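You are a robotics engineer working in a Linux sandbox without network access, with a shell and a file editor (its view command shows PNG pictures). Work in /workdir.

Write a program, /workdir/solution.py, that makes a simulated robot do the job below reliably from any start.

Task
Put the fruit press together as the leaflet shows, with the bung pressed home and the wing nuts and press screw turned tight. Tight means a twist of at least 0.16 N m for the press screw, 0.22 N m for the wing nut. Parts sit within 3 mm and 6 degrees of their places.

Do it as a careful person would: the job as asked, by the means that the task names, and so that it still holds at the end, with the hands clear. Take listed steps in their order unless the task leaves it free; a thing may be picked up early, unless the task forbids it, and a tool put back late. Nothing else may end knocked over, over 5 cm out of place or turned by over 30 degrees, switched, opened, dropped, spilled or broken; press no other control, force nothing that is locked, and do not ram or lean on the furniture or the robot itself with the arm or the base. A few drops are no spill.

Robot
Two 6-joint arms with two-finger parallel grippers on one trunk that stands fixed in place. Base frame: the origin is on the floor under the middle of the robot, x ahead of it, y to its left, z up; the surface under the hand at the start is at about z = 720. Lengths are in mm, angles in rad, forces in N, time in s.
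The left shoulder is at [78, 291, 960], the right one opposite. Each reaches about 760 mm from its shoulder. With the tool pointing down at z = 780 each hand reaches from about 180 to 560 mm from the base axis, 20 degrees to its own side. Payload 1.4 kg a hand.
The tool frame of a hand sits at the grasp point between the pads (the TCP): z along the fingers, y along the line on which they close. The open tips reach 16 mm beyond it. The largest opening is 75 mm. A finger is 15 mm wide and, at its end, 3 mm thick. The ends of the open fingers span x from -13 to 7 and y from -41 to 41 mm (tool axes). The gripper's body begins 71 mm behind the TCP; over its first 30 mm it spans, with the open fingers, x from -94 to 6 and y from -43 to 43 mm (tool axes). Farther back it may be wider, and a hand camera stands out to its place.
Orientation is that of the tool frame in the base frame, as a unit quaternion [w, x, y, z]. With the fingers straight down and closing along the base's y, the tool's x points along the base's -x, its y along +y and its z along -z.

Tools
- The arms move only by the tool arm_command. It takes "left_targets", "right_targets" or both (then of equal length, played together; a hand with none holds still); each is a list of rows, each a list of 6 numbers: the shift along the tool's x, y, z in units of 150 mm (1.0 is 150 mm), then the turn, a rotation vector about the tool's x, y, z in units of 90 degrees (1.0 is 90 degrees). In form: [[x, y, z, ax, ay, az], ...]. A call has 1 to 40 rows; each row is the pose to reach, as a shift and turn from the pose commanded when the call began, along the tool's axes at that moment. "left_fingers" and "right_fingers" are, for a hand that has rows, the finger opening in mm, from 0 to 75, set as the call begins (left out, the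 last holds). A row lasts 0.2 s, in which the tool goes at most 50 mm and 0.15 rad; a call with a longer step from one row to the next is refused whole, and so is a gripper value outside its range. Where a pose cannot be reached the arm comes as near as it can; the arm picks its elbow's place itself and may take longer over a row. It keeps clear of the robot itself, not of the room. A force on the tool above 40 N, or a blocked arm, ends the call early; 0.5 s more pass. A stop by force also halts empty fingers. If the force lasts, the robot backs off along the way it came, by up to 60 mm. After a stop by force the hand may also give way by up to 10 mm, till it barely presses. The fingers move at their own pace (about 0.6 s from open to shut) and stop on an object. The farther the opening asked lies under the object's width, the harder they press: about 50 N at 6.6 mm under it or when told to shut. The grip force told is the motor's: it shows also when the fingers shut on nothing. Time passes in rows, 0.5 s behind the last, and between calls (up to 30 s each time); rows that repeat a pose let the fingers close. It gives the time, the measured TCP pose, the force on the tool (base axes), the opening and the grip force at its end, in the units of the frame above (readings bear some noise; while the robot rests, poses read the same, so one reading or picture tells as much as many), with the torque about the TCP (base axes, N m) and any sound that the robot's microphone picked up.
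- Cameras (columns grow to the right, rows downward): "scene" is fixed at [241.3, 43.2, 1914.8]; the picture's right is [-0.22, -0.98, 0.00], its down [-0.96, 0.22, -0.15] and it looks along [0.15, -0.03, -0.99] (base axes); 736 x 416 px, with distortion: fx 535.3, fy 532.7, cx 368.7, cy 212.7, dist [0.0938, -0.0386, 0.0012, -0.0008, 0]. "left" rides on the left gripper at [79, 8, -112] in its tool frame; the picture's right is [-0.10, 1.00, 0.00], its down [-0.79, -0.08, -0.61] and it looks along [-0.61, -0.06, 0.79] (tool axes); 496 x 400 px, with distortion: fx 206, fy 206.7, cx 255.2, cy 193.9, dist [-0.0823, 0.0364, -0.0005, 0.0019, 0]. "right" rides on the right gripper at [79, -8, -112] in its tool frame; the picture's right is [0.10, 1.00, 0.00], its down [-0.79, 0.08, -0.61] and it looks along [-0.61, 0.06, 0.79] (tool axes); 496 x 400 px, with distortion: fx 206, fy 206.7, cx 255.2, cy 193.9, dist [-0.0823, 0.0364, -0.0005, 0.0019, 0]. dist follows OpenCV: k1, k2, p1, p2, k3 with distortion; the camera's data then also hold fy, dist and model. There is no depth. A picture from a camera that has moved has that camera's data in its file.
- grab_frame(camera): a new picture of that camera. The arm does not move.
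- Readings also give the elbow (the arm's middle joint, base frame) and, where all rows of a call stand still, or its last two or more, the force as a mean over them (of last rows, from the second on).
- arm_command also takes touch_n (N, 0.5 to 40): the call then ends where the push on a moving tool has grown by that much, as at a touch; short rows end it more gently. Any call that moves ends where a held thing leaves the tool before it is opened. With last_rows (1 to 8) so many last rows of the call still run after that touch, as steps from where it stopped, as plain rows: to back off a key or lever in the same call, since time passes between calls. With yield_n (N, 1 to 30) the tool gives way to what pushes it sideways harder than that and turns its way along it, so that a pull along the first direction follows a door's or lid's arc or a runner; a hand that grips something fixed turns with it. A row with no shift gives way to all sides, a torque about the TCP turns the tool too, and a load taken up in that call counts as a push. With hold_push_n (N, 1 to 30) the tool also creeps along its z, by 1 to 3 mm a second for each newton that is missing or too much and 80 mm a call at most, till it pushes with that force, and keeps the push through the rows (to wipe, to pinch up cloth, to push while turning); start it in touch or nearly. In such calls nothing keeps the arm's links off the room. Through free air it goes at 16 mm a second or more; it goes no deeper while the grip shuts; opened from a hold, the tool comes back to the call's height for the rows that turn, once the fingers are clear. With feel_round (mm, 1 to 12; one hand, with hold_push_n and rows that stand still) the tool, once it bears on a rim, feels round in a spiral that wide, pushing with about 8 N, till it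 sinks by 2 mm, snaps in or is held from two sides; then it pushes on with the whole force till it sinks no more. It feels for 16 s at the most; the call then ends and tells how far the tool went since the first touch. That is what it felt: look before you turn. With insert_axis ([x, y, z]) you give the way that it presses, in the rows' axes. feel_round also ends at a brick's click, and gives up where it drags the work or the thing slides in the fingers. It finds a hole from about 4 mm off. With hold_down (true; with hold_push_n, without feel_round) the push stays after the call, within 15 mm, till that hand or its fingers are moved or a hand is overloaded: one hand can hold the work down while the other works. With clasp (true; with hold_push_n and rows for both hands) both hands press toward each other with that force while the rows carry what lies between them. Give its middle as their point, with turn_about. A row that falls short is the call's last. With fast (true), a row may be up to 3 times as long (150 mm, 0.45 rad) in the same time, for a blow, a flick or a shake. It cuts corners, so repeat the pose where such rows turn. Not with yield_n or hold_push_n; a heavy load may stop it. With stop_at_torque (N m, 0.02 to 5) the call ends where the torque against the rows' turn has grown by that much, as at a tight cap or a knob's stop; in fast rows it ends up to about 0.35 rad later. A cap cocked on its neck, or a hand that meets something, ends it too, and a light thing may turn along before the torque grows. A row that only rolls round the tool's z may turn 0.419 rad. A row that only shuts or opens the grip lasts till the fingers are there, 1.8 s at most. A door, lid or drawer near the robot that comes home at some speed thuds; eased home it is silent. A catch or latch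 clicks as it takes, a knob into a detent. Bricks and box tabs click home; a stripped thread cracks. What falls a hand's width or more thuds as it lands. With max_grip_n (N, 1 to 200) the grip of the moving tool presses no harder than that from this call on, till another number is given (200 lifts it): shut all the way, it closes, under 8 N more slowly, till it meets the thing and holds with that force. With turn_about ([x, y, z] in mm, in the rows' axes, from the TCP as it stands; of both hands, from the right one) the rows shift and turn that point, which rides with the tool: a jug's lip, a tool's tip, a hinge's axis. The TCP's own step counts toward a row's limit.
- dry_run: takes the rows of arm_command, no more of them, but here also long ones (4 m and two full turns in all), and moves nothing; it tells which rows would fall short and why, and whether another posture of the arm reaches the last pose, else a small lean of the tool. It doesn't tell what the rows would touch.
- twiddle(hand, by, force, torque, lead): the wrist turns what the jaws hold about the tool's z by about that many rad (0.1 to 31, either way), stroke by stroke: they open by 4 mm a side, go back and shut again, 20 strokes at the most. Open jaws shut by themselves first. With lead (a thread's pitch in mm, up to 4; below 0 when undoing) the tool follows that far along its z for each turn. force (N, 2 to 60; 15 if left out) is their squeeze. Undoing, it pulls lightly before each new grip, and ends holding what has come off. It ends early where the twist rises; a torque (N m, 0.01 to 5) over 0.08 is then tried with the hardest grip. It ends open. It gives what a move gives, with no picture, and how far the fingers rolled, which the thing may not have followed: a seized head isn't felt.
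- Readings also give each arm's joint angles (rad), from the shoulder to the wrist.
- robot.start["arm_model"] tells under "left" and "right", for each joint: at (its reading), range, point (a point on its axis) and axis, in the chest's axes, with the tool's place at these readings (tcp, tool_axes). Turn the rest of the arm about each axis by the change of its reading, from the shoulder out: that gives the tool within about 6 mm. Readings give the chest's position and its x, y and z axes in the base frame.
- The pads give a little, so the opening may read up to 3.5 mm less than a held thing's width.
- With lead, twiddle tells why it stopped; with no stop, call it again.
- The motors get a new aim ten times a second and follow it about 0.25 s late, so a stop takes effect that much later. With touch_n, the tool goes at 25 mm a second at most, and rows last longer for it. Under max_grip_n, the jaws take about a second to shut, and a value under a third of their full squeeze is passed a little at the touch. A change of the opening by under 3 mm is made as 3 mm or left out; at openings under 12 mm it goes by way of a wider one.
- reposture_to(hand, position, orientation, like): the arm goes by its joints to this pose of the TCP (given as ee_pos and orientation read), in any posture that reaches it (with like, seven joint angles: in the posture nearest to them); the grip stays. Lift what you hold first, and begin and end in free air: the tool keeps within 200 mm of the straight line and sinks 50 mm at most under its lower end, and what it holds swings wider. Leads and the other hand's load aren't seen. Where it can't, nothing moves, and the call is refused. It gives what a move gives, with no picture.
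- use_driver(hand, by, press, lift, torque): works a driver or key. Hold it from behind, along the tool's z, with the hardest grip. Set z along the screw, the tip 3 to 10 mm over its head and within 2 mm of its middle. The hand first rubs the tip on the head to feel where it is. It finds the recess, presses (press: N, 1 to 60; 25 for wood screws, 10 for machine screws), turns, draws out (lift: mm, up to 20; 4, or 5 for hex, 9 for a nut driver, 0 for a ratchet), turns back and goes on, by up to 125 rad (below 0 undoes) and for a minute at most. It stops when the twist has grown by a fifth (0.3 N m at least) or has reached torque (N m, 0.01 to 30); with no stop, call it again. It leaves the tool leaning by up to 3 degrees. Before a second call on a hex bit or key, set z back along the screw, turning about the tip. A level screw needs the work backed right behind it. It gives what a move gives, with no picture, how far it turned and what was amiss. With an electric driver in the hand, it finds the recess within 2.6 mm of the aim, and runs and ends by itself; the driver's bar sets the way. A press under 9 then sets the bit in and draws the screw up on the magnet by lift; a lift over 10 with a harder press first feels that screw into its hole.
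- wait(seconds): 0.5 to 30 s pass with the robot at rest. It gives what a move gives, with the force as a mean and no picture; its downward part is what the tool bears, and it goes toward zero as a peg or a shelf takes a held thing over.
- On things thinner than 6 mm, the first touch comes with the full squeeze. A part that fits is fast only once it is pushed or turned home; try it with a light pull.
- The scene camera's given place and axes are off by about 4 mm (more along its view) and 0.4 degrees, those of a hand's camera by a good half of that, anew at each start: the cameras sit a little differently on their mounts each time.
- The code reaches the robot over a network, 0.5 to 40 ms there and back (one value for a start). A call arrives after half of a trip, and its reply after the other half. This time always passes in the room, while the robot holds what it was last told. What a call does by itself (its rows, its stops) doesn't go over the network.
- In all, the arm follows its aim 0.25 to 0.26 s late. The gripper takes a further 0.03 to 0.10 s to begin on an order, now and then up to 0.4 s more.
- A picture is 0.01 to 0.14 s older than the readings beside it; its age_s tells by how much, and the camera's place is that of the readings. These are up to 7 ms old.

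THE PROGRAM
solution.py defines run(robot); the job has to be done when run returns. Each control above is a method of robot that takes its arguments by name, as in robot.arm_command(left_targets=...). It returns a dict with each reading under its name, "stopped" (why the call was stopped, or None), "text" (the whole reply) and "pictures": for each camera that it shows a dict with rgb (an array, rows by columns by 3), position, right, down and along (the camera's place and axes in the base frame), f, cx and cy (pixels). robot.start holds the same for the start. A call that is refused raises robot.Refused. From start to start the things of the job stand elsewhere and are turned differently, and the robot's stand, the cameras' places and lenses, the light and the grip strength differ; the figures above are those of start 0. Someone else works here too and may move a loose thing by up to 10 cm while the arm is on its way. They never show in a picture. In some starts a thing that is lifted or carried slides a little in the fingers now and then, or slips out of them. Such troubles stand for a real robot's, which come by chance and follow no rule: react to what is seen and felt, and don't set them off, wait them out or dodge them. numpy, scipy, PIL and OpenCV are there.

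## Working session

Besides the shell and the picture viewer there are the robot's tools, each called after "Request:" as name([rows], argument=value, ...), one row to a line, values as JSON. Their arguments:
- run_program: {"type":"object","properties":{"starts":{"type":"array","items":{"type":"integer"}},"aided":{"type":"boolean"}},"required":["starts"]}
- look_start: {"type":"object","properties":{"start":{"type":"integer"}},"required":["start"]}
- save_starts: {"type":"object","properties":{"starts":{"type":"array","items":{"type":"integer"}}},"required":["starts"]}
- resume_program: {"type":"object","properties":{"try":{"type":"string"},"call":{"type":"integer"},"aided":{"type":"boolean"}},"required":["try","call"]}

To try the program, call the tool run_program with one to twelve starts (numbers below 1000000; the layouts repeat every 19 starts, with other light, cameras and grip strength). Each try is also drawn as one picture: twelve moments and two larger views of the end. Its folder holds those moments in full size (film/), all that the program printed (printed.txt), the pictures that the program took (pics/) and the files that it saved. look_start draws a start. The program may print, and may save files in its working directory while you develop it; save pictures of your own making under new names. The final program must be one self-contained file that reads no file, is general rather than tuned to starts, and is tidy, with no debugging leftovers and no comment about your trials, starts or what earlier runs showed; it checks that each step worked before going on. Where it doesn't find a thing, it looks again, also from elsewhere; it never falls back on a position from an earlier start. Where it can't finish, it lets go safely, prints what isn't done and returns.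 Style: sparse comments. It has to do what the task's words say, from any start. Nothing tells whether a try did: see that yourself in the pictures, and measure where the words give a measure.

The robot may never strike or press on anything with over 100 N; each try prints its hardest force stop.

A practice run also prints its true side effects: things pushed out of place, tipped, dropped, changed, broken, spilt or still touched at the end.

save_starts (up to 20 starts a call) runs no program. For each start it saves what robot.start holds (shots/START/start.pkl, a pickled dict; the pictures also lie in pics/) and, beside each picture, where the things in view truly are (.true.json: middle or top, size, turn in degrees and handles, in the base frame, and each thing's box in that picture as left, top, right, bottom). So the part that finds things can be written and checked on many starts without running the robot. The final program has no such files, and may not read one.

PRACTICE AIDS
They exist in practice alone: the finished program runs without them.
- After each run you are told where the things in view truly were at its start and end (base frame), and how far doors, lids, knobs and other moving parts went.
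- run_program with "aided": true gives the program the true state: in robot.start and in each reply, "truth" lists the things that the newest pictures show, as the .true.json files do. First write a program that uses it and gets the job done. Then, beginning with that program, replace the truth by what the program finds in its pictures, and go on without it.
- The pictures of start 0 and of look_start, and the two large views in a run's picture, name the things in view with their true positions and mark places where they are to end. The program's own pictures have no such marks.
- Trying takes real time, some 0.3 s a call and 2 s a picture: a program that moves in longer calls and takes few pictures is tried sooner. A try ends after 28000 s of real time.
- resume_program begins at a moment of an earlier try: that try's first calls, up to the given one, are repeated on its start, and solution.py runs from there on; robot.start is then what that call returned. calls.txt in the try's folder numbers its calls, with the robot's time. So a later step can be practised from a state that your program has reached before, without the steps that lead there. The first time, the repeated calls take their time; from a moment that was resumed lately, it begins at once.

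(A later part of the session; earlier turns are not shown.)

```bash
cd /workdir; cat src/j_steps.py
```

```text
# ---------------------------------------------------------------- the leaflet's steps

STAGES = ["bung", "strainer disc", "basket cage", "staves", "press ram", "cross beam", "wing nuts", "press screw"]


def upright_hand(arm, tools):
    return np.maximum(np.degrees(np.arccos(np.clip(-tools[:, 2, 2], -1, 1))) - 45, 0) / 15


class Job(Turner):
    def fit_bung(self):
        self.need(self.bung)
        goals = [Stop(pose(rz(yaw), (DRAIN, 0, FLOOR - 7.2)), self.base, 7.2) for yaw in (0, 120, 240)]
        arm, stop, goal = self.bring(self.bung, goals, self.planner.lay_downs(self.bung))
        snapped = self.press(arm, self.enter(arm, stop, goal))
        self.release(arm, stop, snapped)
        if not snapped:
            raise Failed("the bung doesn't snap home")

    def fit_strainer(self):
        self.place(self.strainer, [Stop(pose(rz(yaw), (0, 0, FLOOR)), self.base, 18) for yaw in (0, 120, 240)])

    def fit_cage(self):
        """Takes the cage down a little off centre, to clear the bung, and then onto the pins."""
        goals = [Stop(pose(rz(yaw), (0, 0, FLOOR)), self.base, 25) for yaw in (90, -90)]
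        if any(goal.holds(self.cage) for goal in goals):
            return
        arm, stop, goal = self.bring(self.cage, goals)
        aside = pose(p=3.5 * self.base.pose[:3, 0]) @ goal
        arm.settle(shift(z=stop.entry + HOVER) @ aside, 0.7, arm.foot)
        arm.line(shift(z=20) @ aside, 5, free=False)
        arm.settle(shift(z=20) @ goal, 0.7, arm.foot, 2, free=False)
        dbg("  past bung", arm.miss(goal, arm.foot))
        self.lower(arm, goal, 17)
        self.release(arm, stop)

    def slot_order(self):
        """The slots that take a stave by its narrow sides come first, while there is room beside them."""
        way = unit((self.cage.middle - self.right.chain.shoulder)[:2])
        along = [(self.cage.pose @ slot)[:2, 0] @ way for slot in SLOTS]
        return [SLOTS[k] for k in np.argsort([-abs(a) - 0.01 * a for a in along])]

    def pick_end(self, stave, plan):
        """Takes that end of a fallen stave for its top which gives the better plan."""
        ends, costs = [stave.pose, stave.pose @ pose(ry(180), 98 * UP)], []
        for stave.local in ends:
            costs.append((plan() or [NO_WAY])[0])
        stave.local = ends[np.argmin(costs)]

    def fit_stave(self, slot):
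        seat = self.cage.pose @ slot
        goals = [Stop(shift(z=drop) @ slot @ pose(rz(yaw)), self.cage, 72 - drop, seat @ pose(rz(yaw)), cost, 6)
                 for drop, cost in ((0, 0), (8, 0.3), (18, 1.5)) for yaw in (0, 180)]
        staves = [stave for stave in self.staves if stave.found]
        loose = [stave for stave in staves if stave.holder is not self.cage or np.linalg.norm((stave.pose - seat)[:2, 3]) < 10]
        if not loose:
            self.need(next(stave for stave in self.staves if not stave.found))
        pockets = [Stop(pocket, self.rack, 25) for pocket in POCKETS
                   if all(np.linalg.norm((self.rack.pose @ pocket - stave.pose)[:3, 3]) > 15 for stave in loose)]
        for stave in sorted(loose, key=lambda stave: (stave.holder is None, stave.holder is not self.cage)):
            if stave.holder is not self.rack:
                middles = pockets + (self.planner.set_downs(stave) if slant(stave.resting) > 45 else [])
                if stave.holder is None:
                    self.pick_end(stave, lambda: self.planner.plan(stave, goals, middles, upright_hand))
                return self.place(stave, goals, middles, upright_hand)
        dbg("SLOT", heading(seat[:3, 0]))
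        dbg_quiet(True)
        for middles in ([], pockets):
            plans = [self.planner.plan(stave, goals, middles, upright_hand) for stave in loose]
            costs = [plan[0] if plan else NO_WAY for plan in plans]
            if min(costs) < 4.6:
                break
        dbg_quiet(False)
        far = [np.linalg.norm(stave.middle - self.right.chain.shoulder) for stave in loose]
        self.place(loose[np.argmin(costs - 0.004 * np.array(far))], goals, pockets, upright_hand)

    def off_centre(self, ram):
        """Looks into the basket, from above or else from two sides; tells how far the ram is from the middle."""
        room, middle, cage = self.room, self.base.pose @ shift(z=FLOOR + 20), self.cage.local
        top, views = carry(middle, 88 * UP), []
        for _ in range(2):
            arm = self.vantage(top, (130, 160, 190), arms=[view.mount.other for view in views])
            if arm is None:
                break
            views.append(self.look(arm, self.base))
            room.choose(views, ram, pose(p=grid(span(6, 1), span(6, 1), span(1, 1))) @ middle, 1.0)
            room.adjust(views, {ram: spread(2, 2, 0.7), self.cage: spread(1, 1, 0.1, az=1)}, [self.base], (2, 1.5, 1.5))
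            dbg("  ram at", (ram.pose - middle)[:3, 3], *room.agreement(views, ram), "cage", (self.cage.local - cage)[:3, 3], arm, tilt_of(arm.pose))
            dbg_view(room, views[-1])
            self.cage.local = cage
            if unit(views[0].eye - top)[2] > 0.9 and room.agreement(views, ram)[0] > 0.65:
                break
        if not views:
            raise Failed("the basket can't be looked into")
        return (ram.pose - middle)[:3, 3] * [1, 1, 0]

    def fit_ram(self):
        """Lowers the ram into the basket. It has play there, and is shifted till it stands in the middle."""
        ram, goals = self.ram, [Stop(pose(rz(yaw), (0, 0, FLOOR + 20)), self.base, 78) for yaw in (0, 120, 240)]
        self.need(ram)
        if ram.holder is not self.base or ram.pose[2, 3] > goals[0].where[2, 3] + 4:
            self.place(ram, goals, (), upright_hand)
        for within in (1.4, 1.4, 1.7, 2.0, 2.3):
            error, seen = self.off_centre(ram), ram.pose
            if np.linalg.norm(error) < within:
                return
            plan = self.planner.plan(ram, goals, (), upright_hand)
            if plan is None:
                raise Failed("no way to take the press ram")
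            _, arm, grasp, width, stop = plan
            self.grip(arm, ram, grasp, width)
            ram.local[::2, 3] = (inv(arm.pose) @ seen)[::2, 3]
            goal = pose(p=(stop.where - ram.pose)[:3, 3] * [1, 1, 0]) @ arm.pose
            dbg("  shift", arm.miss(goal))
            arm.line(shift(z=4) @ arm.pose, 4, free=False)
            arm.settle(shift(z=4) @ goal, 0.6, arm.foot)
            arm.line(goal, 4, free=False)
            arm.settle(goal, 0.7, arm.foot, 2, free=False)
            dbg("  shifted", arm.miss(goal, arm.foot))
            self.release(arm, stop, sure=True)
        raise Failed("the press ram is off centre")

    def stand_nut(self, nut):
        """Stands a nut on its foot in the open. Let go at a slant, it tips onto its foot."""
        for _ in range(6):
            self.need(nut)
            if slant(nut.resting) < 10:
                return
            goals = [Stop(place @ pose(rx(side * lean), 8.4 * np.sin(np.radians(lean)) * UP), None, 0, place, cost, spare, back=lean)
                     for place in self.planner.free_places(nut, np.eye(4)) for side in (-1, 1)
                     for lean, cost, spare in ((0, 0, 12), (20, 0.25, 12), (30, 0.55, 12), (36, 1.5, 4.5))]
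            self.place(nut, goals, self.planner.lay_downs(nut))
            nut.lose()
            self.find()
        raise Failed("the wing nut doesn't stand")

    def fit_beam(self):
        self.place(self.beam, [Stop(pose(rz(yaw), (0, 0, SHOULDER)), self.base, STUD_TOP - SHOULDER, peek=(-45, 0, 0))
                               for yaw in (90, -90)])

    def fit_nut(self, side):
        """Winds a nut onto the stud on this side; the two nuts are alike."""
        def order(nut):
            if not nut.found:
                return 2, 0
            if nut.holder is self.base:
                return (-2 if side * nut.local[1, 3] > 0 else 3), 0
            return -(nut.holder in self.arms), np.linalg.norm(nut.middle - goals[0].where[:3, 3])

        goals = [Stop(pose(rz(yaw), (0, side * POST, STUD_TOP - 11)), self.base, 11) for yaw in range(0, 360, 15)]
        nut = min(self.nuts, key=order)
        self.need(nut)
        if nut.holder is not self.base:
            self.stand_nut(nut)
            arm, stop, goal = self.bring(nut, goals, self.planner.set_downs(nut), upright_hand)
            self.enter(arm, stop, goal)
            self.release(arm, stop)
        self.wind(nut, TABLE + BEAM_TOP)

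    def fit_screw(self):
        if self.screw.holder is not self.base:
            goals = [Stop(pose(rz(yaw), (0, 0, SHOULDER - 10.5)), self.base, 36.5) for yaw in range(0, 360, 15)]
            arm, stop, goal = self.bring(self.screw, goals, (), upright_hand)
            self.enter(arm, stop, goal)
            self.release(arm, stop)
        self.crank(self.screw, TABLE + FLOOR + 108)

    def steps(self):
        """What is to be done, in the leaflet's order: the stage, a step and its details."""
        yield "bung", self.fit_bung
        yield "strainer disc", self.fit_strainer
        yield "basket cage", self.fit_cage
        for slot in self.slot_order():
            yield "staves", self.fit_stave, slot
        yield "press ram", self.fit_ram
        for nut in self.nuts:
            yield "cross beam", self.stand_nut, nut
        yield "cross beam", self.fit_beam
        for side in (1, -1):
            yield "wing nuts", self.fit_nut, side
        yield "press screw", self.fit_screw

    def clear_off(self):
        """Puts back whatever is still held, and takes the hands away."""
        for _ in range(3):
            try:
                self.withdraw()
                for arm in self.arms:
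                    if arm.cargo:
                        self.put_aside(arm)
                    self.park(arm)
                return
            except Failed as why:
                print(f"While clearing off, {why}.")


def run(robot):
    job, stage = Job(robot), STAGES[0]
    try:
        job.survey()
        dbg_save(job, "survey")
        for stage, *step in job.steps():
            job.attempt(*step)
            dbg_save(job, stage)
        print("The press is put together.")
    except Exception as why:
        dbg("CRASH", __import__("traceback").format_exc())
        print(f"Stopped, as {why}. Not done: {', '.join(STAGES[STAGES.index(stage):])}.")
    job.clear_off()
```

```bash
cd /workdir; awk -F/ '$1>=255 && $1<=500' runs/067_start56/log.txt | grep -v 'weigh\|alike\| try \|guess\|camera' | cut -c1-220 | head -230
```

```text
255/55 456   lower 54.15 [  2.18   1.28 -59.74] [0.9 0.6 6.5]
256/55 460   wiggle [  3.61   2.3  -57.29] [-2.5 -2.  -0.7]
257/55 462   lower 37.29 [  3.09   2.54 -37.52] [-0.6  0.3  1. ]
258/55 463   lower 17.52 [  4.59   2.09 -16.21] [-0.4 -0.2  0.8]
259/55 464   lower -2 [ 4.5   2.87 -1.01] [-0.2 -0.8  3.6]
263/56 468 PLACED stave[442.3 -56.4 746.3 yaw -165.0 slant 0.5] [ 0.18 -0.   -0.18  0.38 -0.25  0.07] 0.55 27
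263/56 468 PLACED stave[442.7 -56.2 801.4 yaw -164.8 slant 0.1] [-0.29 -0.08 54.86  0.05  0.1   0.25] 0.32 33
263/56 468   hits 262.15 257.14
264/56 470 SAVE 6 staves
264/56 470 SLOT 74.91
264/56 470 plan stave 3.78 carries 1 right tilts (hd 90 tilt 45) (hd -15 tilt 45) width 10 to [511.2 12.1 754.5 yaw -105.1 slant 0.0]
266/57 474   spot stave[488.6 -239.4 724.9 yaw 1.0 slant 0.1] 0.37 25 0.02
268/58 477   spot stave[493.4 -236.7 725.1 yaw 0.7 slant 0.3] 0.28 38 0.33
271/58 481   at grasp [-0.27  0.19 -0.12]
272/58 482   gap 8.80 10 [ 0.03  0.84 -1.44]
275/59 490   in hand [ 0.51 -0.65 -0.09  0.52  0.39 -0.42] 0.15 0.15 41
277/60 492   in hand [ 0.19  0.3  -0.19  0.16  0.28 -0.01] 0.23 0.21 40
277/60 492   off [0.49 0.06 3.2 ]
278/60 493   settled [-0.02 -0.1  -0.15]
279/60 495   lower 54.15 [ -1.64  -0.08 -63.77] [1.2 2.7 2.2]
280/60 499   wiggle [ -1.53  -0.35 -63.36] [2.9 3.4 2.8]
281/60 504   wiggle [ -0.33  -0.79 -63.08] [2.4 2.1 2.4]
282/60 508   wiggle [  0.    -0.75 -62.7 ] [1.3 0.7 2.4]
283/60 512   wiggle [ -0.17  -0.8  -63.27] [2.1 2.7 4.2]
284/60 516   wiggle [  0.3  -0.8 -62.9] [2.2 2.  4.1]
285/60 520   wiggle [  0.38  -0.75 -64.32] [2.1 2.4 3. ]
286/60 524   wiggle [  0.81  -0.32 -63.82] [2.2 2.3 2. ]
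287/60 528   wiggle [  1.53   0.39 -63.04] [3.2 3.  3. ]
287/60 528 FAILED the stave doesn't go in 
288/60 530 plan stave 3.76 carries 1 right tilts (hd -15 tilt 46) (hd -15 tilt 46) width 10.80 to [511.2 12.1 754.5 yaw -105.1 slant 0.0]
290/61 532   in hand [ 1.8   0.1   1.36 -0.05  0.45  0.1 ] 0.18 0.25 34
292/62 533   in hand [ 0.26  0.1  -0.71 -0.06  0.68  0.01] 0.19 0.14 34
292/62 533   off [1.48 1.04 1.34]
296/62 538   settled [0.34 1.27 0.43]
297/62 540   lower 53.57 [ -5.73   1.8  -62.11] [-1.2  1.2  8.1]
298/62 544   wiggle [ -1.72   0.06 -62.37] [1.2 0.3 1.3]
299/62 548   wiggle [ -1.53   0.2  -62.56] [3.  1.9 4. ]
300/62 552   wiggle [  0.31   0.24 -62.47] [2.3 1.5 3.4]
301/62 557   wiggle [  4.5   -2.24 -49.97] [3.9 2.6 0.6]
302/62 558   lower 29.97 [  3.03  -0.94 -33.04] [-3.3  1.9  3.4]
303/62 560   lower 13.04 [  2.31  -1.19 -25.09] [-3.6  2.3  6.7]
304/62 564   wiggle [  1.69  -1.38 -23.68] [1.3 2.8 2.8]
305/62 568   wiggle [  2.37  -1.06 -21.2 ] [1.2 2.4 3.3]
306/62 572   wiggle [  3.06  -1.89 -16.63] [2.8 2.7 1.7]
307/62 574   lower -2 [ 2.91 -1.5  -7.8 ] [-3.4  1.   5. ]
308/62 578   wiggle [ 2.54 -1.39 -7.62] [1.5 3.8 1.8]
312/63 581 PLACED stave[511.1 12.1 746.4 yaw -105.4 slant 0.3] [ 0.09  0.01 -0.12 -0.25  0.02 -0.29] 0.65 30
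312/63 581 PLACED stave[511.1 11.9 802.5 yaw -105.5 slant 0.3] [ 0.2  -0.   55.97 -0.26  0.2  -0.37] 0.41 28
312/63 581   hits 183.77 170.65
313/63 584 SAVE 7 staves
313/63 584 SLOT -105.09
313/63 584 plan stave 2.88 carries 1 right tilts (hd -90 tilt 20) (hd -15 tilt 20) width 10 to [482.0 -96.0 754.5 yaw 74.9 slant 0.0]
315/64 589   spot stave[489.9 -319.5 725.1 yaw 0.4 slant 0.2] 0.76 43 0.66
317/65 591   spot stave[488.4 -320.4 725.0 yaw 0.5 slant 0.2] 0.64 40 0.64
322/65 598   at grasp [-2.02  0.34 -0.59]
323/65 599   gap 9.20 10 [-1.72  0.52 -0.82]
326/66 606   in hand [ 0.3  -0.46 -0.14  0.09  0.72 -0.03] 0.22 0.22 41
328/67 608   in hand [-0.33 -0.05 -0.08  0.15 -0.11 -0.05] 0.20 0.18 41
328/67 608   off [ 0.94 -1.31 -2.81]
332/67 613   settled [-0.11 -0.74 -1.32]
333/67 615   lower 55.32 [  0.78  -1.57 -61.17] [1.5 1.  5.5]
334/67 619   wiggle [  2.24  -1.71 -53.74] [ 2.9  2.2 -0.1]
335/67 621   lower 33.74 [  1.83  -1.43 -32.39] [0.  0.4 1.5]
336/67 622   lower 12.39 [  1.62  -1.15 -12.14] [0.4 0.1 1. ]
337/67 624   lower -2 [ 1.79 -1.32  3.56] [-0.2  0.5  1.8]
341/68 628 PLACED stave[481.9 -96.0 745.9 yaw 74.8 slant 0.5] [-0.05  0.04 -0.58  0.47  0.2  -0.1 ] 0.58 34
341/68 628 PLACED stave[481.9 -96.4 777.2 yaw 75.0 slant 0.5] [-0.4   0.   30.63 -0.02  0.52  0.11] 0.37 41
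341/68 628   hits 302.57 295.98
342/68 630 SAVE 8 staves
342/68 630 SLOT -15.09
342/68 630 plan stave 3.51 carries 1 right tilts (hd -90 tilt 40) (hd 75 tilt 40) width 10 to [550.7 -56.5 754.5 yaw 164.9 slant 0.0]
344/69 635   spot stave[536.2 -363.1 724.9 yaw -0.7 slant 0.1] 0.70 30 0.55
346/70 638   spot stave[533.0 -360.5 724.9 yaw -0.6 slant 0.1] 0.55 38 0.47
351/70 644   at grasp [-0.37 -0.26 -0.84]
352/70 645   gap 9.20 10 [-0.95  0.59 -1.41]
355/71 655   in hand [-0.04 -0.19  0.17 -0.12 -0.12  0.23] 0.19 0.19 39
357/72 657   in hand [ 7.15 -0.13  8.53 -0.12  0.09  0.15] 0.27 0.19 39
358/72 658   off [-1.55 -2.04 -7.24]
362/72 663   settled [-0.47 -0.49  0.08]
363/72 665   lower 53.92 [ -0.8   -0.14 -53.18] [2.3 0.5 0.6]
364/72 666   lower 33.18 [ -3.67  -2.28 -48.52] [ 0.4 -2.3 10.2]
365/72 670   wiggle [ -2.03  -1.48 -49.75] [-2.4 -0.3  0.7]
366/72 675   wiggle [ -2.11  -1.61 -49.78] [-2.7  0.1  1. ]
367/72 679   wiggle [ -1.81  -1.46 -50.81] [-0.4  0.5  1.8]
368/72 683   wiggle [  0.73  -0.31 -50.03] [-5.  -0.7  1.7]
369/72 687   wiggle [  0.57  -0.32 -49.65] [-4.5 -1.3  1.1]
370/72 691   wiggle [  0.72  -0.24 -48.78] [-4.9 -0.4  2.9]
371/72 695   wiggle [  0.77  -0.34 -49.07] [-3.3 -0.5  2.4]
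372/72 699   wiggle [  0.82  -0.36 -50.11] [-1.7  0.1  0.5]
376/73 703 PLACED stave[550.5 -56.6 746.0 yaw 165.0 slant 1.0] [ 0.08  0.12 -0.49 -0.95 -0.12  0.11] 0.14 34
376/73 703 PLACED stave[551.0 -56.6 817.5 yaw 165.1 slant 0.3] [-0.4  -0.06 70.97 -0.09  0.26  0.21] 0.36 55
376/73 703   hits 182.59 195.94
376/73 703 FAILED the stave is not seated 
376/73 703 plan stave 3.80 carries 1 right tilts (hd 75 tilt 45) (hd 75 tilt 45) width 10 to [550.7 -56.5 754.5 yaw 164.9 slant 0.0]
378/74 705   spot stave[551.1 -56.6 817.5 yaw 165.5 slant 0.3] 0.12 55 0.15
378/74 705 FAILED the stave is not where it was 
379/75 705 FIND stave[?]
380/76 705 FIND stave[?]
381/77 705 FIND stave[?]
383/78 710 FIND? stave[535.7 -209.5 725.0 yaw 89.7 slant 90.0] 0.46
385/79 716 FIND stave[?]
388/80 726 FIND? stave[595.1 -424.9 719.9 yaw 45.3 slant 0.0] 0.76
391/81 735 FIND stave[?]
393/82 739 FIND stave[?]
395/83 742 FIND stave[?]
397/84 748 FIND stave[?]
400/85 757 FIND? stave[613.0 -489.6 730.0 yaw 6.2 slant 90.0] 0.47
403/86 765 FIND stave[?]
405/87 770 FIND stave[?]
407/88 774 FIND? stave[517.2 110.1 730.0 yaw 47.5 slant 90.0] 0.37
410/89 783 FIND stave[?]
413/90 791 FIND stave[?]
415/91 795 FIND stave[?]
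418/92 802 FIND stave[?]
420/93 805 FIND? stave[508.9 44.9 746.5 yaw -1.5 slant 0.0] 0.63
422/94 813 FIND stave[?]
425/95 820 FIND stave[?]
427/96 825 FIND stave[?]
427/96 825 SLOT -15.09
427/96 825 plan stave 4.42 carries 1 right tilts (hd -1 tilt 35) (hd -15 tilt 35) width 20 to [550.7 -56.5 754.5 yaw -15.1 slant 0.0]
429/97 832   spot stave[577.6 -278.2 725.1 yaw -1.6 slant 0.3] 0.45 41 0.34
431/98 834   spot stave[582.8 -280.3 725.2 yaw -1.1 slant 0.4] 0.44 38 0.33
435/98 839   at grasp [-0.81 -0.   -2.12]
436/98 840   gap 18.80 20 [-1.01  0.08 -3.49]
439/99 846   in hand [ 0.15 -0.59  0.45 -0.16 -0.04  0.25] 0.53 0.53 46
441/100 847   in hand [-0.16 -0.9   0.08 -0.49  0.3   0.56] 0.58 0.55 45
441/100 847   off [ 0.84 -0.18  2.58]
445/100 852   settled [-1.46 -0.39 -1.36]
446/100 854   lower 55.36 [  0.87  -0.31 -54.7 ] [ 0.3 -0.5  0.9]
447/100 856   lower 34.70 [  0.12   1.07 -36.16] [-0.5  0.1  1.6]
448/100 857   lower 16.16 [ -0.11  -0.14 -17.62] [1.4 0.8 1.7]
449/100 859   lower -2 [-0.04 -1.39 -1.24] [-0.4  0.4  3.2]
453/101 862 PLACED stave[550.5 -56.8 746.7 yaw -15.0 slant 0.4] [-0.07 -0.31  0.22 -0.39 -0.02  0.08] 0.66 43
453/101 862 PLACED stave[550.6 -56.6 753.3 yaw -15.1 slant 0.3] [ 0.01 -0.13  6.77 -0.12  0.32  0.02] 0.52 40
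453/101 862   hits 172.23 164.28
454/101 864 SAVE 9 staves
454/101 864 SLOT 164.91
454/101 864 plan stave 2.79 carries 1 right tilts (hd 88 tilt 15) (hd 75 tilt 15) width 10 to [442.5 -27.4 746.5 yaw -15.1 slant 0.0]
456/102 870   spot stave[497.6 -272.7 725.2 yaw -0.3 slant 0.8] 0.76 45 0.40
458/103 873   spot stave[497.0 -273.8 725.1 yaw -0.5 slant 0.3] 0.62 45 0.32
460/103 876   at grasp [-0.56 -0.3  -0.18]
461/103 877   gap 8.80 10 [ 2.21 -0.32 -1.34]
464/104 883   in hand [ 2.44 -0.15 10.51  0.15 -0.07 -0.03] 0.26 0.26 36
466/105 885   in hand [ 2.75 -0.58 12.48 -0.39 -0.04  0.08] 0.33 0.28 37
467/105 886   off [2.96 6.39 3.51]
472/106 891   in hand [-0.02 -0.28 -0.02 -0.2   0.03  0.03] 0.39 0.34 37
472/106 891   off [0.79 0.62 1.08]
473/106 892   settled [-0.25  0.62  0.79]
474/106 894   lower 61.21 [  1.31   1.98 -59.12] [-1.3 -0.7  0.8]
475/106 896   lower 39.12 [  1.5    2.53 -37.88] [3.1 2.3 0.1]
476/106 897   lower 17.88 [  3.11   2.14 -18.94] [ 0.4 -0.5  0.3]
477/106 899   lower -1.06 [  1.37  -0.1  -14.34] [ 1.2  0.2 11.8]
478/106 903   wiggle [  1.84   0.41 -15.7 ] [1.7 2.  2.4]
479/106 907   wiggle [  1.36   1.07 -15.7 ] [2.8 3.9 3.2]
480/106 911   wiggle [  1.87   1.48 -14.33] [3.3 2.5 3.3]
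481/106 915   wiggle [ 3.41  1.78 -8.73] [2.9 2.4 1. ]
482/106 917   lower -2 [ 3.45  1.88 -6.05] [-0.3  0.2  7.3]
483/106 921   wiggle [ 3.32  1.93 -6.71] [0.5 1.9 3.5]
484/106 925   wiggle [ 3.03  2.5  -6.9 ] [2.  2.2 3.5]
485/106 929   wiggle [ 2.91  2.04 -7.54] [1.8 1.9 3.4]
486/106 933   wiggle [ 2.92  2.05 -7.53] [1.5 2.  2.2]
490/107 936 PLACED stave[442.4 -27.4 746.3 yaw -15.1 slant 0.6] [-0.12 -0.08 -0.22  0.58 -0.23  0.  ] 0.29 32
490/107 936 PLACED stave[442.1 -27.3 769.5 yaw -15.1 slant 0.1] [-0.37 -0.03 22.96  0.02 -0.1  -0.04] 0.52 36
490/107 936   hits 323.02 333.11
490/107 936 FAILED the stave is not seated 
491/108 936 FIND stave[?]
492/109 936 FIND stave[?]
493/110 936 FIND stave[?]
495/111 942 FIND? stave[536.4 -198.6 725.0 yaw 90.2 slant 90.0] 0.65
497/112 949 FIND stave[?]
500/113 957 FIND stave[?]
```

View /workdir/runs/067_start56/film.png

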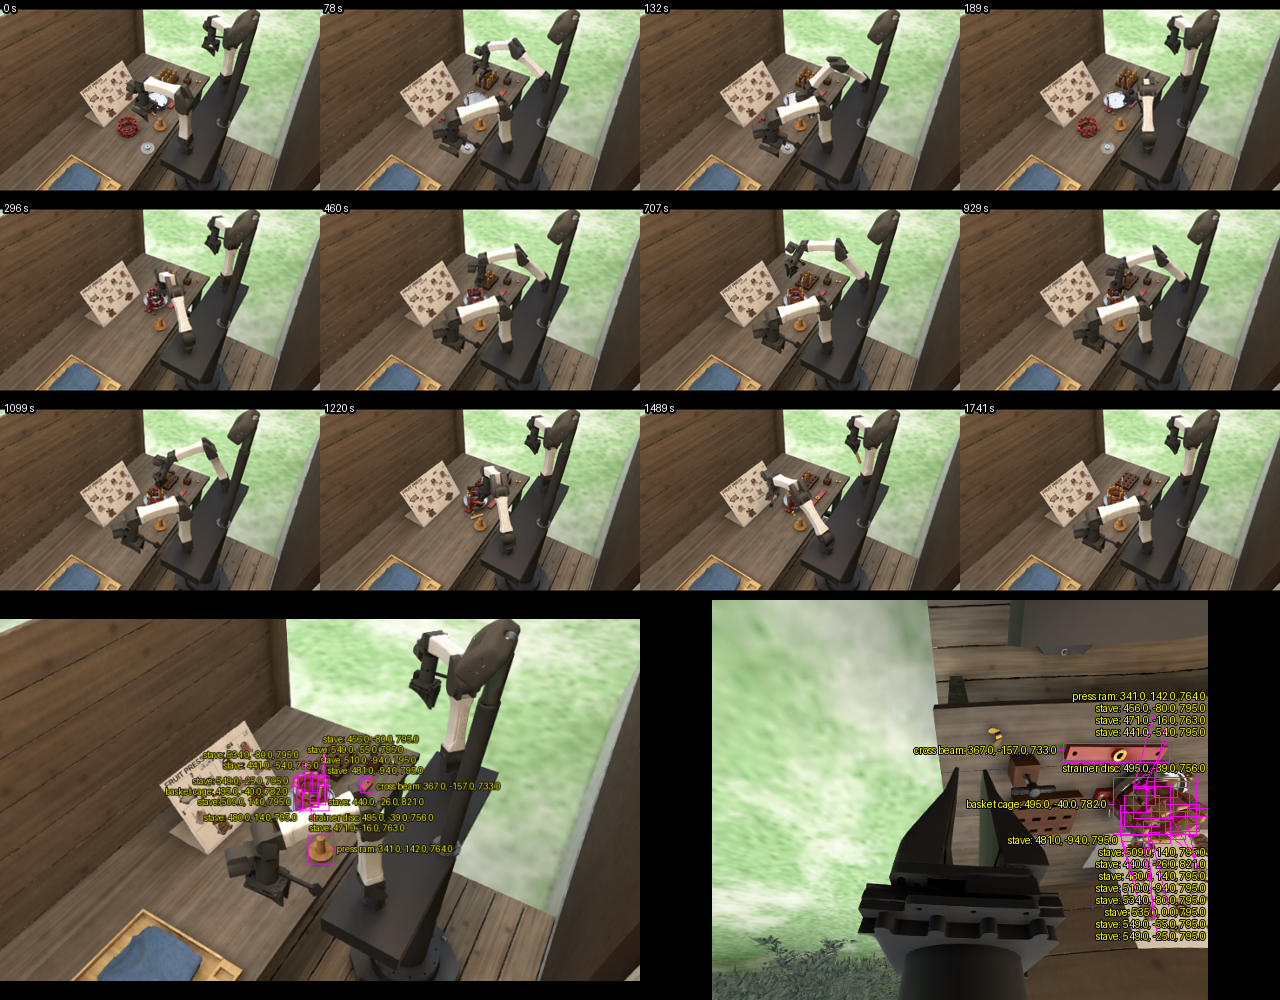

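```bash
cd /workdir; cat src/h_carry.py
```

```text
# ---------------------------------------------------------------- taking and putting

HOVER, SHUT = 8.0, 1.5
TIP = np.array([2.5, 0, 11.0])


class Carrier(Hands):
    def spot(self, arm, thing):
        """Looks at a thing that is to be taken, and at its neighbours."""
        room, root = self.room, thing.holder or thing
        view = self.look(arm, root)
        whole = not thing.part.small or view.inside(view.project(thing.corners), 12).all()
        if thing.holder:
            room.adjust([view], {thing: spread(0.7, 0.7, 0.5, 1.5, 1.5, 2)}, reaches=(2, 1.5))
        elif whole and thing.part.small and len(thing.part.rests) > 1:
            room.reconsider(view, thing, 0.25)
        elif whole and thing.part.alike:
            room.refine([view], thing)
        fit, count = room.agreement([view], thing)
        dbg("  spot", thing, fit, count, room.tint([view], thing))
        dbg_view(room, view)
        place = thing.middle
        for other in room.known():
            if other.holder is None and other not in (self.base, self.leaflet):
                if np.linalg.norm(other.middle - place) < 130 + other.part.size and room.absent(view, other):
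                    dbg("  absent", other)
                    other.lose()
        if thing.found and count > 20 and fit < 0.25:
            thing.lose()
        if self.lost():
            raise Failed(f"the {self.lost()[0].part.name} is not where it was")

    def clear_above(self, thing, tool, gap):
        """By how much the tool must rise to have its fingers just above the thing."""
        return float(np.clip(thing.corners[:, 2].max() + 10 - carry(tool, fingertips(gap))[:, 2].min(), 10, 45))

    def grip(self, arm, thing, grasp, width, pinch=False):
        """Goes down on the thing and shuts the fingers; a pinch is gentle, and of any width."""
        rise, opening = Stop(thing.pose).rise, width + (PINCH_SPARE if pinch else SPARE)
        self.trying = arm, thing.pose @ grasp
        self.travel(arm, arm.solve(shift(z=rise) @ thing.pose @ grasp), opening)
        close = self.clear_above(thing, thing.pose @ grasp, opening)
        for height in (close, 0):
            planned = thing.pose @ grasp
            self.spot(arm, thing)
            goal = thing.pose @ grasp
            cramped = self.planner.crowd_cost(arm, goal[None], np.array([opening]), Stop(thing.pose), [thing], -1.0)
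            if cramped[0] >= NO_WAY or np.abs(displacement(planned, goal) * np.repeat([1, 40], 3)).max() > 10:
                self.trying = None
                raise Failed(f"the {thing.part.name} lies otherwise")
            if not height:
                arm.settle(shift(z=close) @ goal, 1.2, TIP)
            arm.line(shift(z=height) @ goal, 20 if height else 8, free=bool(height))
        arm.settle(goal, 1.0, TIP, 2, free=False)
        dbg("  at grasp", arm.miss(goal))
        low = carry(goal, fingertips(opening))[:, 2].min() - thing.corners[:, 2].min()
        if thing.part.slim and low < 5:
            arm.follow(arm.solve(pose(p=np.outer([0.5, 1], -(low + 2) * UP)) @ goal), (TIP, -1.0 * UP), False)
            dbg("  on table", arm.miss(goal), low)
            arm.fingers(0, max_grip_n=12 if pinch else 200)
        error = offset(inv(arm.pose) @ goal) * [1, 0, 1, 0, 1, 0]
        arm.relax(0, max_grip_n=12 if pinch else 200)
        dbg("  gap", arm.gap, width, arm.miss(goal))
        if arm.gap < SHUT or not pinch and not -5 < arm.gap - width < 2.5:
            arm.fingers(opening)
            raise Failed(f"the {thing.part.name} was missed")
        thing.hand_to(arm, nudge(error) @ inv(grasp))
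        arm.cargo, arm.held_gap, arm.held_at, arm.held_as, arm.mishaps = thing, arm.gap, arm.pose, thing.local, 0

    def take(self, arm, thing, grasp, width, pinch=False):
        aside, rise = self.planner.way_out(thing), Stop(thing.pose).rise
        self.grip(arm, thing, grasp, width, pinch)
        if aside.any():
            dbg("  aside", aside)
            arm.line(pose(p=aside) @ arm.pose, 8, free=False)
        arm.line(shift(z=rise) @ arm.pose, 15, free=False)

    def make_way(self, thing, plan):
        """Sets aside a loose part without which the plan can be made. Tells whether there was one."""
        places = {other: other.local for other in self.room.known()
                  if other.holder is None and other.part.holds and other is not thing and other not in self.waiting}
        for other in places:
            other.local = None
        best = plan()
        for other in sorted(places, key=lambda other: -other.part.size) if best else []:
            other.local = places[other]
            still = plan()
            best, other.local = still or best, other.local if still else None
        blockers = [other for other in places if other.local is None] if best else []
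        for other in places:
            other.local = places[other]
        if blockers:
            dbg("MAKE WAY", blockers[0])
            self.waiting.append(thing)
            self.place(blockers[0], self.planner.set_downs(blockers[0], [thing.middle, best[-1].where[:3, 3], self.base.middle]))
            self.waiting.pop()
        return bool(blockers)

    def rake(self, thing):
        """Pushes a thing along the table with a stave. It has to be looked for afterwards."""
        staves = sorted((stave for stave in self.staves if stave.holder is self.rack),
                        key=lambda stave: np.linalg.norm(stave.middle - self.base.middle))
        for stave, (start, way) in ((stave, rake) for stave in staves[:4] for rake in self.planner.rakes(thing, stave)[:8]):
            stop, pocket = Stop(inv(self.base.pose) @ start, self.base, 36), Stop(stave.local, self.rack, 25)
            taste = functools.partial(self.planner.way_cost, stop, way)
            if self.planner.plan(stave, [stop], (), taste):
                break
        else:
            thing.lose()
            raise Failed(f"no way to take the {thing.part.name}")
        dbg("RAKE", start, way)
        arm, stop, goal = self.bring(stave, [stop], (), taste)
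        self.lower(arm, goal, stop.entry)
        arm.line(pose(p=way) @ goal, 5, free=False)
        dbg("  raked", arm.miss(pose(p=way) @ goal, arm.foot))
        arm.line(pose(p=stop.rise * UP - 8 * unit(way)) @ arm.pose, 12, free=False)
        thing.put(pose(p=way) @ thing.pose)
        thing.lose()
        self.place(stave, [pocket])

    def shove(self, thing):
        """Takes a thing that can't be taken properly by any hold to a better place."""
        slim, planner = thing.part.slim, self.planner
        stops = planner.set_downs(thing) if slim else planner.roomier(thing)
        plan = planner.plan(thing, stops, rough=True)
        if plan:
            _, arm, grasp, width, stop = plan
            (self.take if slim else self.grip)(arm, thing, grasp, width, pinch=slim)
            self.put_down(arm, stop, slim)
        elif not self.make_way(thing, lambda: planner.plan(thing, stops, rough=True)):
            self.rake(thing)
        self.find()

    def put_down(self, arm, stop, lifted=True):
        """Sets down what the hand holds, however it sits in the fingers. It has to be looked for afterwards."""
        thing, goal = arm.cargo, stop.where @ inv(arm.cargo.local)
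        if lifted:
            self.travel(arm, arm.solve(shift(z=stop.rise) @ goal))
        arm.line(goal, 10, free=False)
        self.release(arm, stop)
        thing.lose()

    def put_aside(self, arm):
        """Sets down what the hand holds, in the open if it can, else where it was taken."""
        thing = arm.cargo
        taken = arm.held_at @ thing.local
        plan = self.planner.plan(thing, [Stop(place) for place in self.planner.free_places(thing, taken)])
        self.put_down(arm, plan[-1] if plan else Stop(taken))

    def inspect(self, arm, view, knocked):
        """Fits the held thing to the view. It may have slid down in the fingers, or also have swung or turned there."""
        room, thing, best = self.room, arm.cargo, (-1, None)
        down, before = unit(-arm.pose[2, :3] * [1, 0, 1]), thing.local
        drops = pose(p=np.outer(np.arange(14), down))
        guesses = [(drops @ thing.local, 2.5, 0.8), (drops @ arm.held_as, 2.5, 0.8)]
        if knocked or thing.part.rocks:
            drop, swing = grid(np.arange(-3, 14), span(30, 1.5)).T
            guesses.append((pose(ry(swing), np.outer(drop, down)) @ arm.held_as, 0, 3.8))
        if thing.part.skews:
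            drop, skew, x, y = grid(np.arange(0, 8, 1.5), span(5, 0.5), span(3, 1), span(1.5, 0.75)).T
            moves = pose(turn(np.outer(np.radians(skew), down)), np.outer(drop, down) + np.c_[x, y, 0 * x])
            guesses.append((moves @ arm.held_as, 0, 0.8))
        for places, head_start, ay in guesses:
            thing.local = places[0] if head_start else before
            room.choose([view], thing, arm.pose @ places, 1.0, head_start)
            room.adjust([view], {thing: spread_about(arm.pose, thing.pose, x=1.2, y=1, z=1.2, ax=1, ay=ay, az=1)})
            fit, count = room.agreement([view], thing)
            dbg("    guess", offset(thing.local @ inv(arm.held_as)) * np.repeat([1, 57.3], 3), fit, count)
            if fit > 1.15 * best[0] + 3 / (count + 1):
                best = fit, thing.local
        thing.local = best[1]
        dbg("  in hand", offset(thing.local @ inv(before)) * np.repeat([1, 57.3], 3), best[0], fit, count)
        dbg_view(room, view)

    def sight(self, arm, stop, knocked=False):
        """Looks at the held thing and its place together; gives the tool's pose that puts it there."""
        self.inspect(arm, self.look(arm, stop.on), knocked or arm.mishaps > 0)
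        goal = stop.where @ inv(arm.cargo.local)
        cramped = self.planner.crowd_cost(arm, goal[None], np.array([arm.gap]), stop, [arm.cargo], -4.0)[0]
        if cramped >= NO_WAY or arm.margin(arm.solve(shift(z=stop.entry + HOVER) @ goal)) < 0:
            raise Failed(f"the {arm.cargo.part.name} can't be put there as it is held")
        return goal

    def approach(self, arm, stop):
        """Brings the held thing to just above the place where it enters."""
        top, above = shift(z=stop.rise) @ stop.where @ inv(arm.cargo.local), shift(z=stop.entry + HOVER)
        self.trying = arm, stop.where @ inv(arm.cargo.local)
        self.travel(arm, arm.solve(top if stop.peek is None else pose(p=stop.peek) @ top))
        goal = self.sight(arm, stop)
        if stop.peek is not None or np.linalg.norm(displacement(top, goal)[3:]) > 0.15:
            arm.line(shift(z=stop.rise) @ goal, 12)
        arm.line(above @ goal, 12)
        for _ in range(3 if stop.on else 0):
            goal = self.sight(arm, stop)
            if arm.miss(above @ goal, arm.foot)[2] > HOVER - 2:
                arm.line(shift(z=HOVER + 4) @ arm.pose, 8, free=False)
            dbg("  off", arm.miss(above @ goal, arm.foot))
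            near = np.linalg.norm(arm.miss(goal, arm.foot)[:2]) < 4
            arm.settle(above @ goal, 0.7, arm.foot)
            if near:
                break
        dbg("  settled", arm.miss(above @ goal, arm.foot))
        return goal

    def wiggle(self, arm, goal, radius, push=2.0, stretch=1.0):
        """Takes the foot of the held thing round a circle, bearing down lightly. It may be stretched in the line of sight."""
        circle = at_height(ngon(radius, 8) * [1, stretch], 0) @ rz(heading(goal[:3, 1])).T
        arm.follow(arm.solve(pose(p=np.r_[circle, 0.6 * circle, [[0, 0, 0]]]) @ goal), (arm.foot, -push * UP), False)

    def lower(self, arm, goal, entry):
        """Lowers the held thing into its place, feeling round where it catches, or at least till it can be let go."""
        radii, drift = [1.2, 2, 2, 3, 3, 4, 2.5, 1.5], np.zeros(3)
        left = -arm.miss(goal, arm.foot)[2]
        if not entry:
            arm.line(goal, 5, free=False)
            return arm.follow(arm.solve(pose(p=np.outer([-2, -4, -6], UP)) @ goal), (arm.foot, -0.5 * UP), False, 2)
        while left > 2.5:
            if np.linalg.norm(arm.miss(goal, arm.foot)[:2]) > 9:
                raise Failed(f"the {arm.cargo.part.name} went astray")
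            height = max(left - (HOVER + 10 if left > entry else 20), -2)
            arm.line(pose(p=drift + height * UP) @ goal, 5 if left > entry else 8, free=False)
            left = -arm.miss(goal, arm.foot)[2]
            dbg("  lower", height, arm.miss(goal, arm.foot), arm.force)
            caught = left
            while left > max(height, 0) + 3.2 and left > caught - 4:
                if not radii and left < entry - 8 and np.linalg.norm(arm.miss(goal, arm.foot)[:2]) < 5.5:
                    return
                if not radii:
                    raise Failed(f"the {arm.cargo.part.name} doesn't go in")
                radius, on_rim = radii.pop(0), left > entry - 4
                if on_rim:
                    drift[:2] = np.clip(drift + 0.6 * arm.miss(goal, arm.foot), -6, 6)[:2]
                self.wiggle(arm, pose(p=drift + max(left - 4, -2) * UP) @ goal, radius, stretch=1.8 if on_rim and radius > 2 else 1)
                left = -arm.miss(goal, arm.foot)[2]
                dbg("  wiggle", arm.miss(goal, arm.foot), arm.force)
            if height < 0 and left < 3.2:
                return
            drift[:] = 0

    def back_out(self, arm, thing):
        """Draws the open fingers out from under the thing, if they are there."""
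        hand, back = arm.balls(arm.q, arm.gap)[:-13], -unit(arm.pose[:3, 2] * [1, 1, 0])
        lifts = np.outer(np.arange(0, 40, 3), [0, 0, 1, 0])[:, None]
        for distance in range(0, 60, 3):
            room = self.room.clearance(hand + lifts + np.r_[distance * back, 0], [thing], floor=False).min()
            if room > (7 if distance else -2.5):
                break
        if distance:
            dbg("  back out", distance)
            arm.line(pose(p=distance * back) @ arm.pose, 6, free=False)

    def release(self, arm, stop, sure=False):
        """Lets go and, unless sure of it, looks whether the thing sits in its seat."""
        thing = arm.cargo
        arm.relax()
        arm.cargo, aside = None, (thing.pose - stop.where)[:3, 3] * [1, 1, 0] * (stop.on is None)
        thing.put(pose(p=aside) @ (stop.where if stop.lands is None else stop.lands), stop.on)
        arm.fingers(arm.gap + stop.spare + 1.5)
        self.back_out(arm, thing)
        top = shift(z=stop.rise) @ arm.pose
        arm.line(shift(z=self.clear_above(thing, arm.pose, arm.gap) + 8) @ arm.pose, 8, free=False)
        if stop.on and not sure:
            self.check(self.look(arm, stop.on), thing, stop.entry)
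        arm.line(top, 20, free=False)

    def empty_hands(self, keep=None):
        """Puts back what the hands hold, but for the thing to keep."""
        for arm in self.arms:
            if arm.cargo not in (None, keep):
                self.put_aside(arm)
                self.find()

    def bring(self, thing, goals, middles=(), taste=None):
        """Carries the thing to just above one of the goals, if need be putting it down to take it anew."""
        self.empty_hands(thing)
        for _ in range(7):
            self.need(thing)
            plan = self.planner.plan(thing, goals, middles, taste)
            if plan is None:
                if thing.holder in self.arms:
                    self.empty_hands()
                elif not self.make_way(thing, lambda: self.planner.plan(thing, goals, middles, taste)):
                    self.shove(thing)
                continue
            _, arm, grasp, width, stop = plan
            if arm.cargo is None:
                self.take(arm, thing, grasp, width)
            goal = self.approach(arm, stop)
            if stop in goals:
                return arm, stop, goal
            self.lower(arm, goal, stop.entry)
            self.release(arm, stop)
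        raise Failed(f"the {thing.part.name} can't be taken the right way")

    def place(self, thing, goals, middles=(), taste=None):
        if any(goal.holds(thing) for goal in goals):
            return
        arm, stop, goal = self.bring(thing, goals, middles, taste)
        self.lower(arm, goal, stop.entry)
        self.release(arm, stop)

    def check(self, view, thing, entry):
        """Makes sure that a thing sits in its place, and not above or beside it."""
        room, seat, results = self.room, thing.pose, []
        for shifts in ([[0, 0, 0]], np.outer(np.arange(5, entry + 12, 1.5), UP)):
            room.choose([view], thing, pose(p=shifts) @ seat, 1.0)
            room.adjust([view], {thing: spread(0.7, 0.7, 1.5, 1.5, 1.5, 1)})
            fit, count = room.agreement([view], *room.family(thing.holder))
            results.append((*room.agreement([view], thing), fit * (count + 3), room.evidence(view, thing), thing.pose))
            dbg("PLACED", thing, offset(inv(seat) @ thing.pose) * np.repeat([1, 57.3], 3), *room.agreement([view], thing))
            thing.put(seat, thing.holder)
        dbg_view(room, view)
        (fit, count, hits, *seated), (high_fit, _, high_hits, *raised) = results
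        dbg("  hits", hits, high_hits)
        evidence, where = raised if high_fit > 1.15 * fit + 3 / (count + 1) and high_hits > hits + 1 else seated
        if evidence < (0.6 if thing.part.broad and count > 70 else 0.4):
            thing.lose()
            raise Failed(f"the {thing.part.name} is not in its place")
        if where[2, 3] > seat[2, 3] + 4:
            thing.put(where, thing.holder)
            raise Failed(f"the {thing.part.name} is not seated")

    def withdraw(self):
        """After a mishap: takes the hands straight up, and puts down what is badly held."""
        for arm in self.arms:
            low = carry(arm.pose, fingertips(arm.gap))[:, 2].min()
            if arm.cargo and arm.gap < SHUT:
                arm.cargo.lose()
                arm.cargo = None
            if not arm.cargo and arm.gap > SHUT and arm.squeeze > 5:
                arm.relax(arm.gap + 12)
            if arm.cargo:
                low = min(low, arm.cargo.corners[:, 2].min())
            if low < ABOVE_ALL - 10:
                arm.line(shift(z=ABOVE_ALL - low) @ arm.pose, 15, free=False)
            arm.mishaps += 1
            if arm.cargo and (abs(arm.gap - arm.held_gap) > 4 or arm.mishaps > 3):
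                self.put_aside(arm)

    def attempt(self, step, *details):
        """Does a step; after a mishap, again and by preference in another way."""
        self.planner.shunned = []
        for tries_left in range(19, -1, -1):
            try:
                self.trying, self.waiting = None, []
                self.withdraw()
                self.find()
                return step(*details)
            except Exception as why:
                dbg("FAILED", why, "" if isinstance(why, Failed) else "CRASH " + __import__("traceback").format_exc())
                self.planner.shunned += [self.trying] if self.trying else []
                for thing in self.room.things:
                    thing.sought = False
                if not tries_left:
                    raise
```

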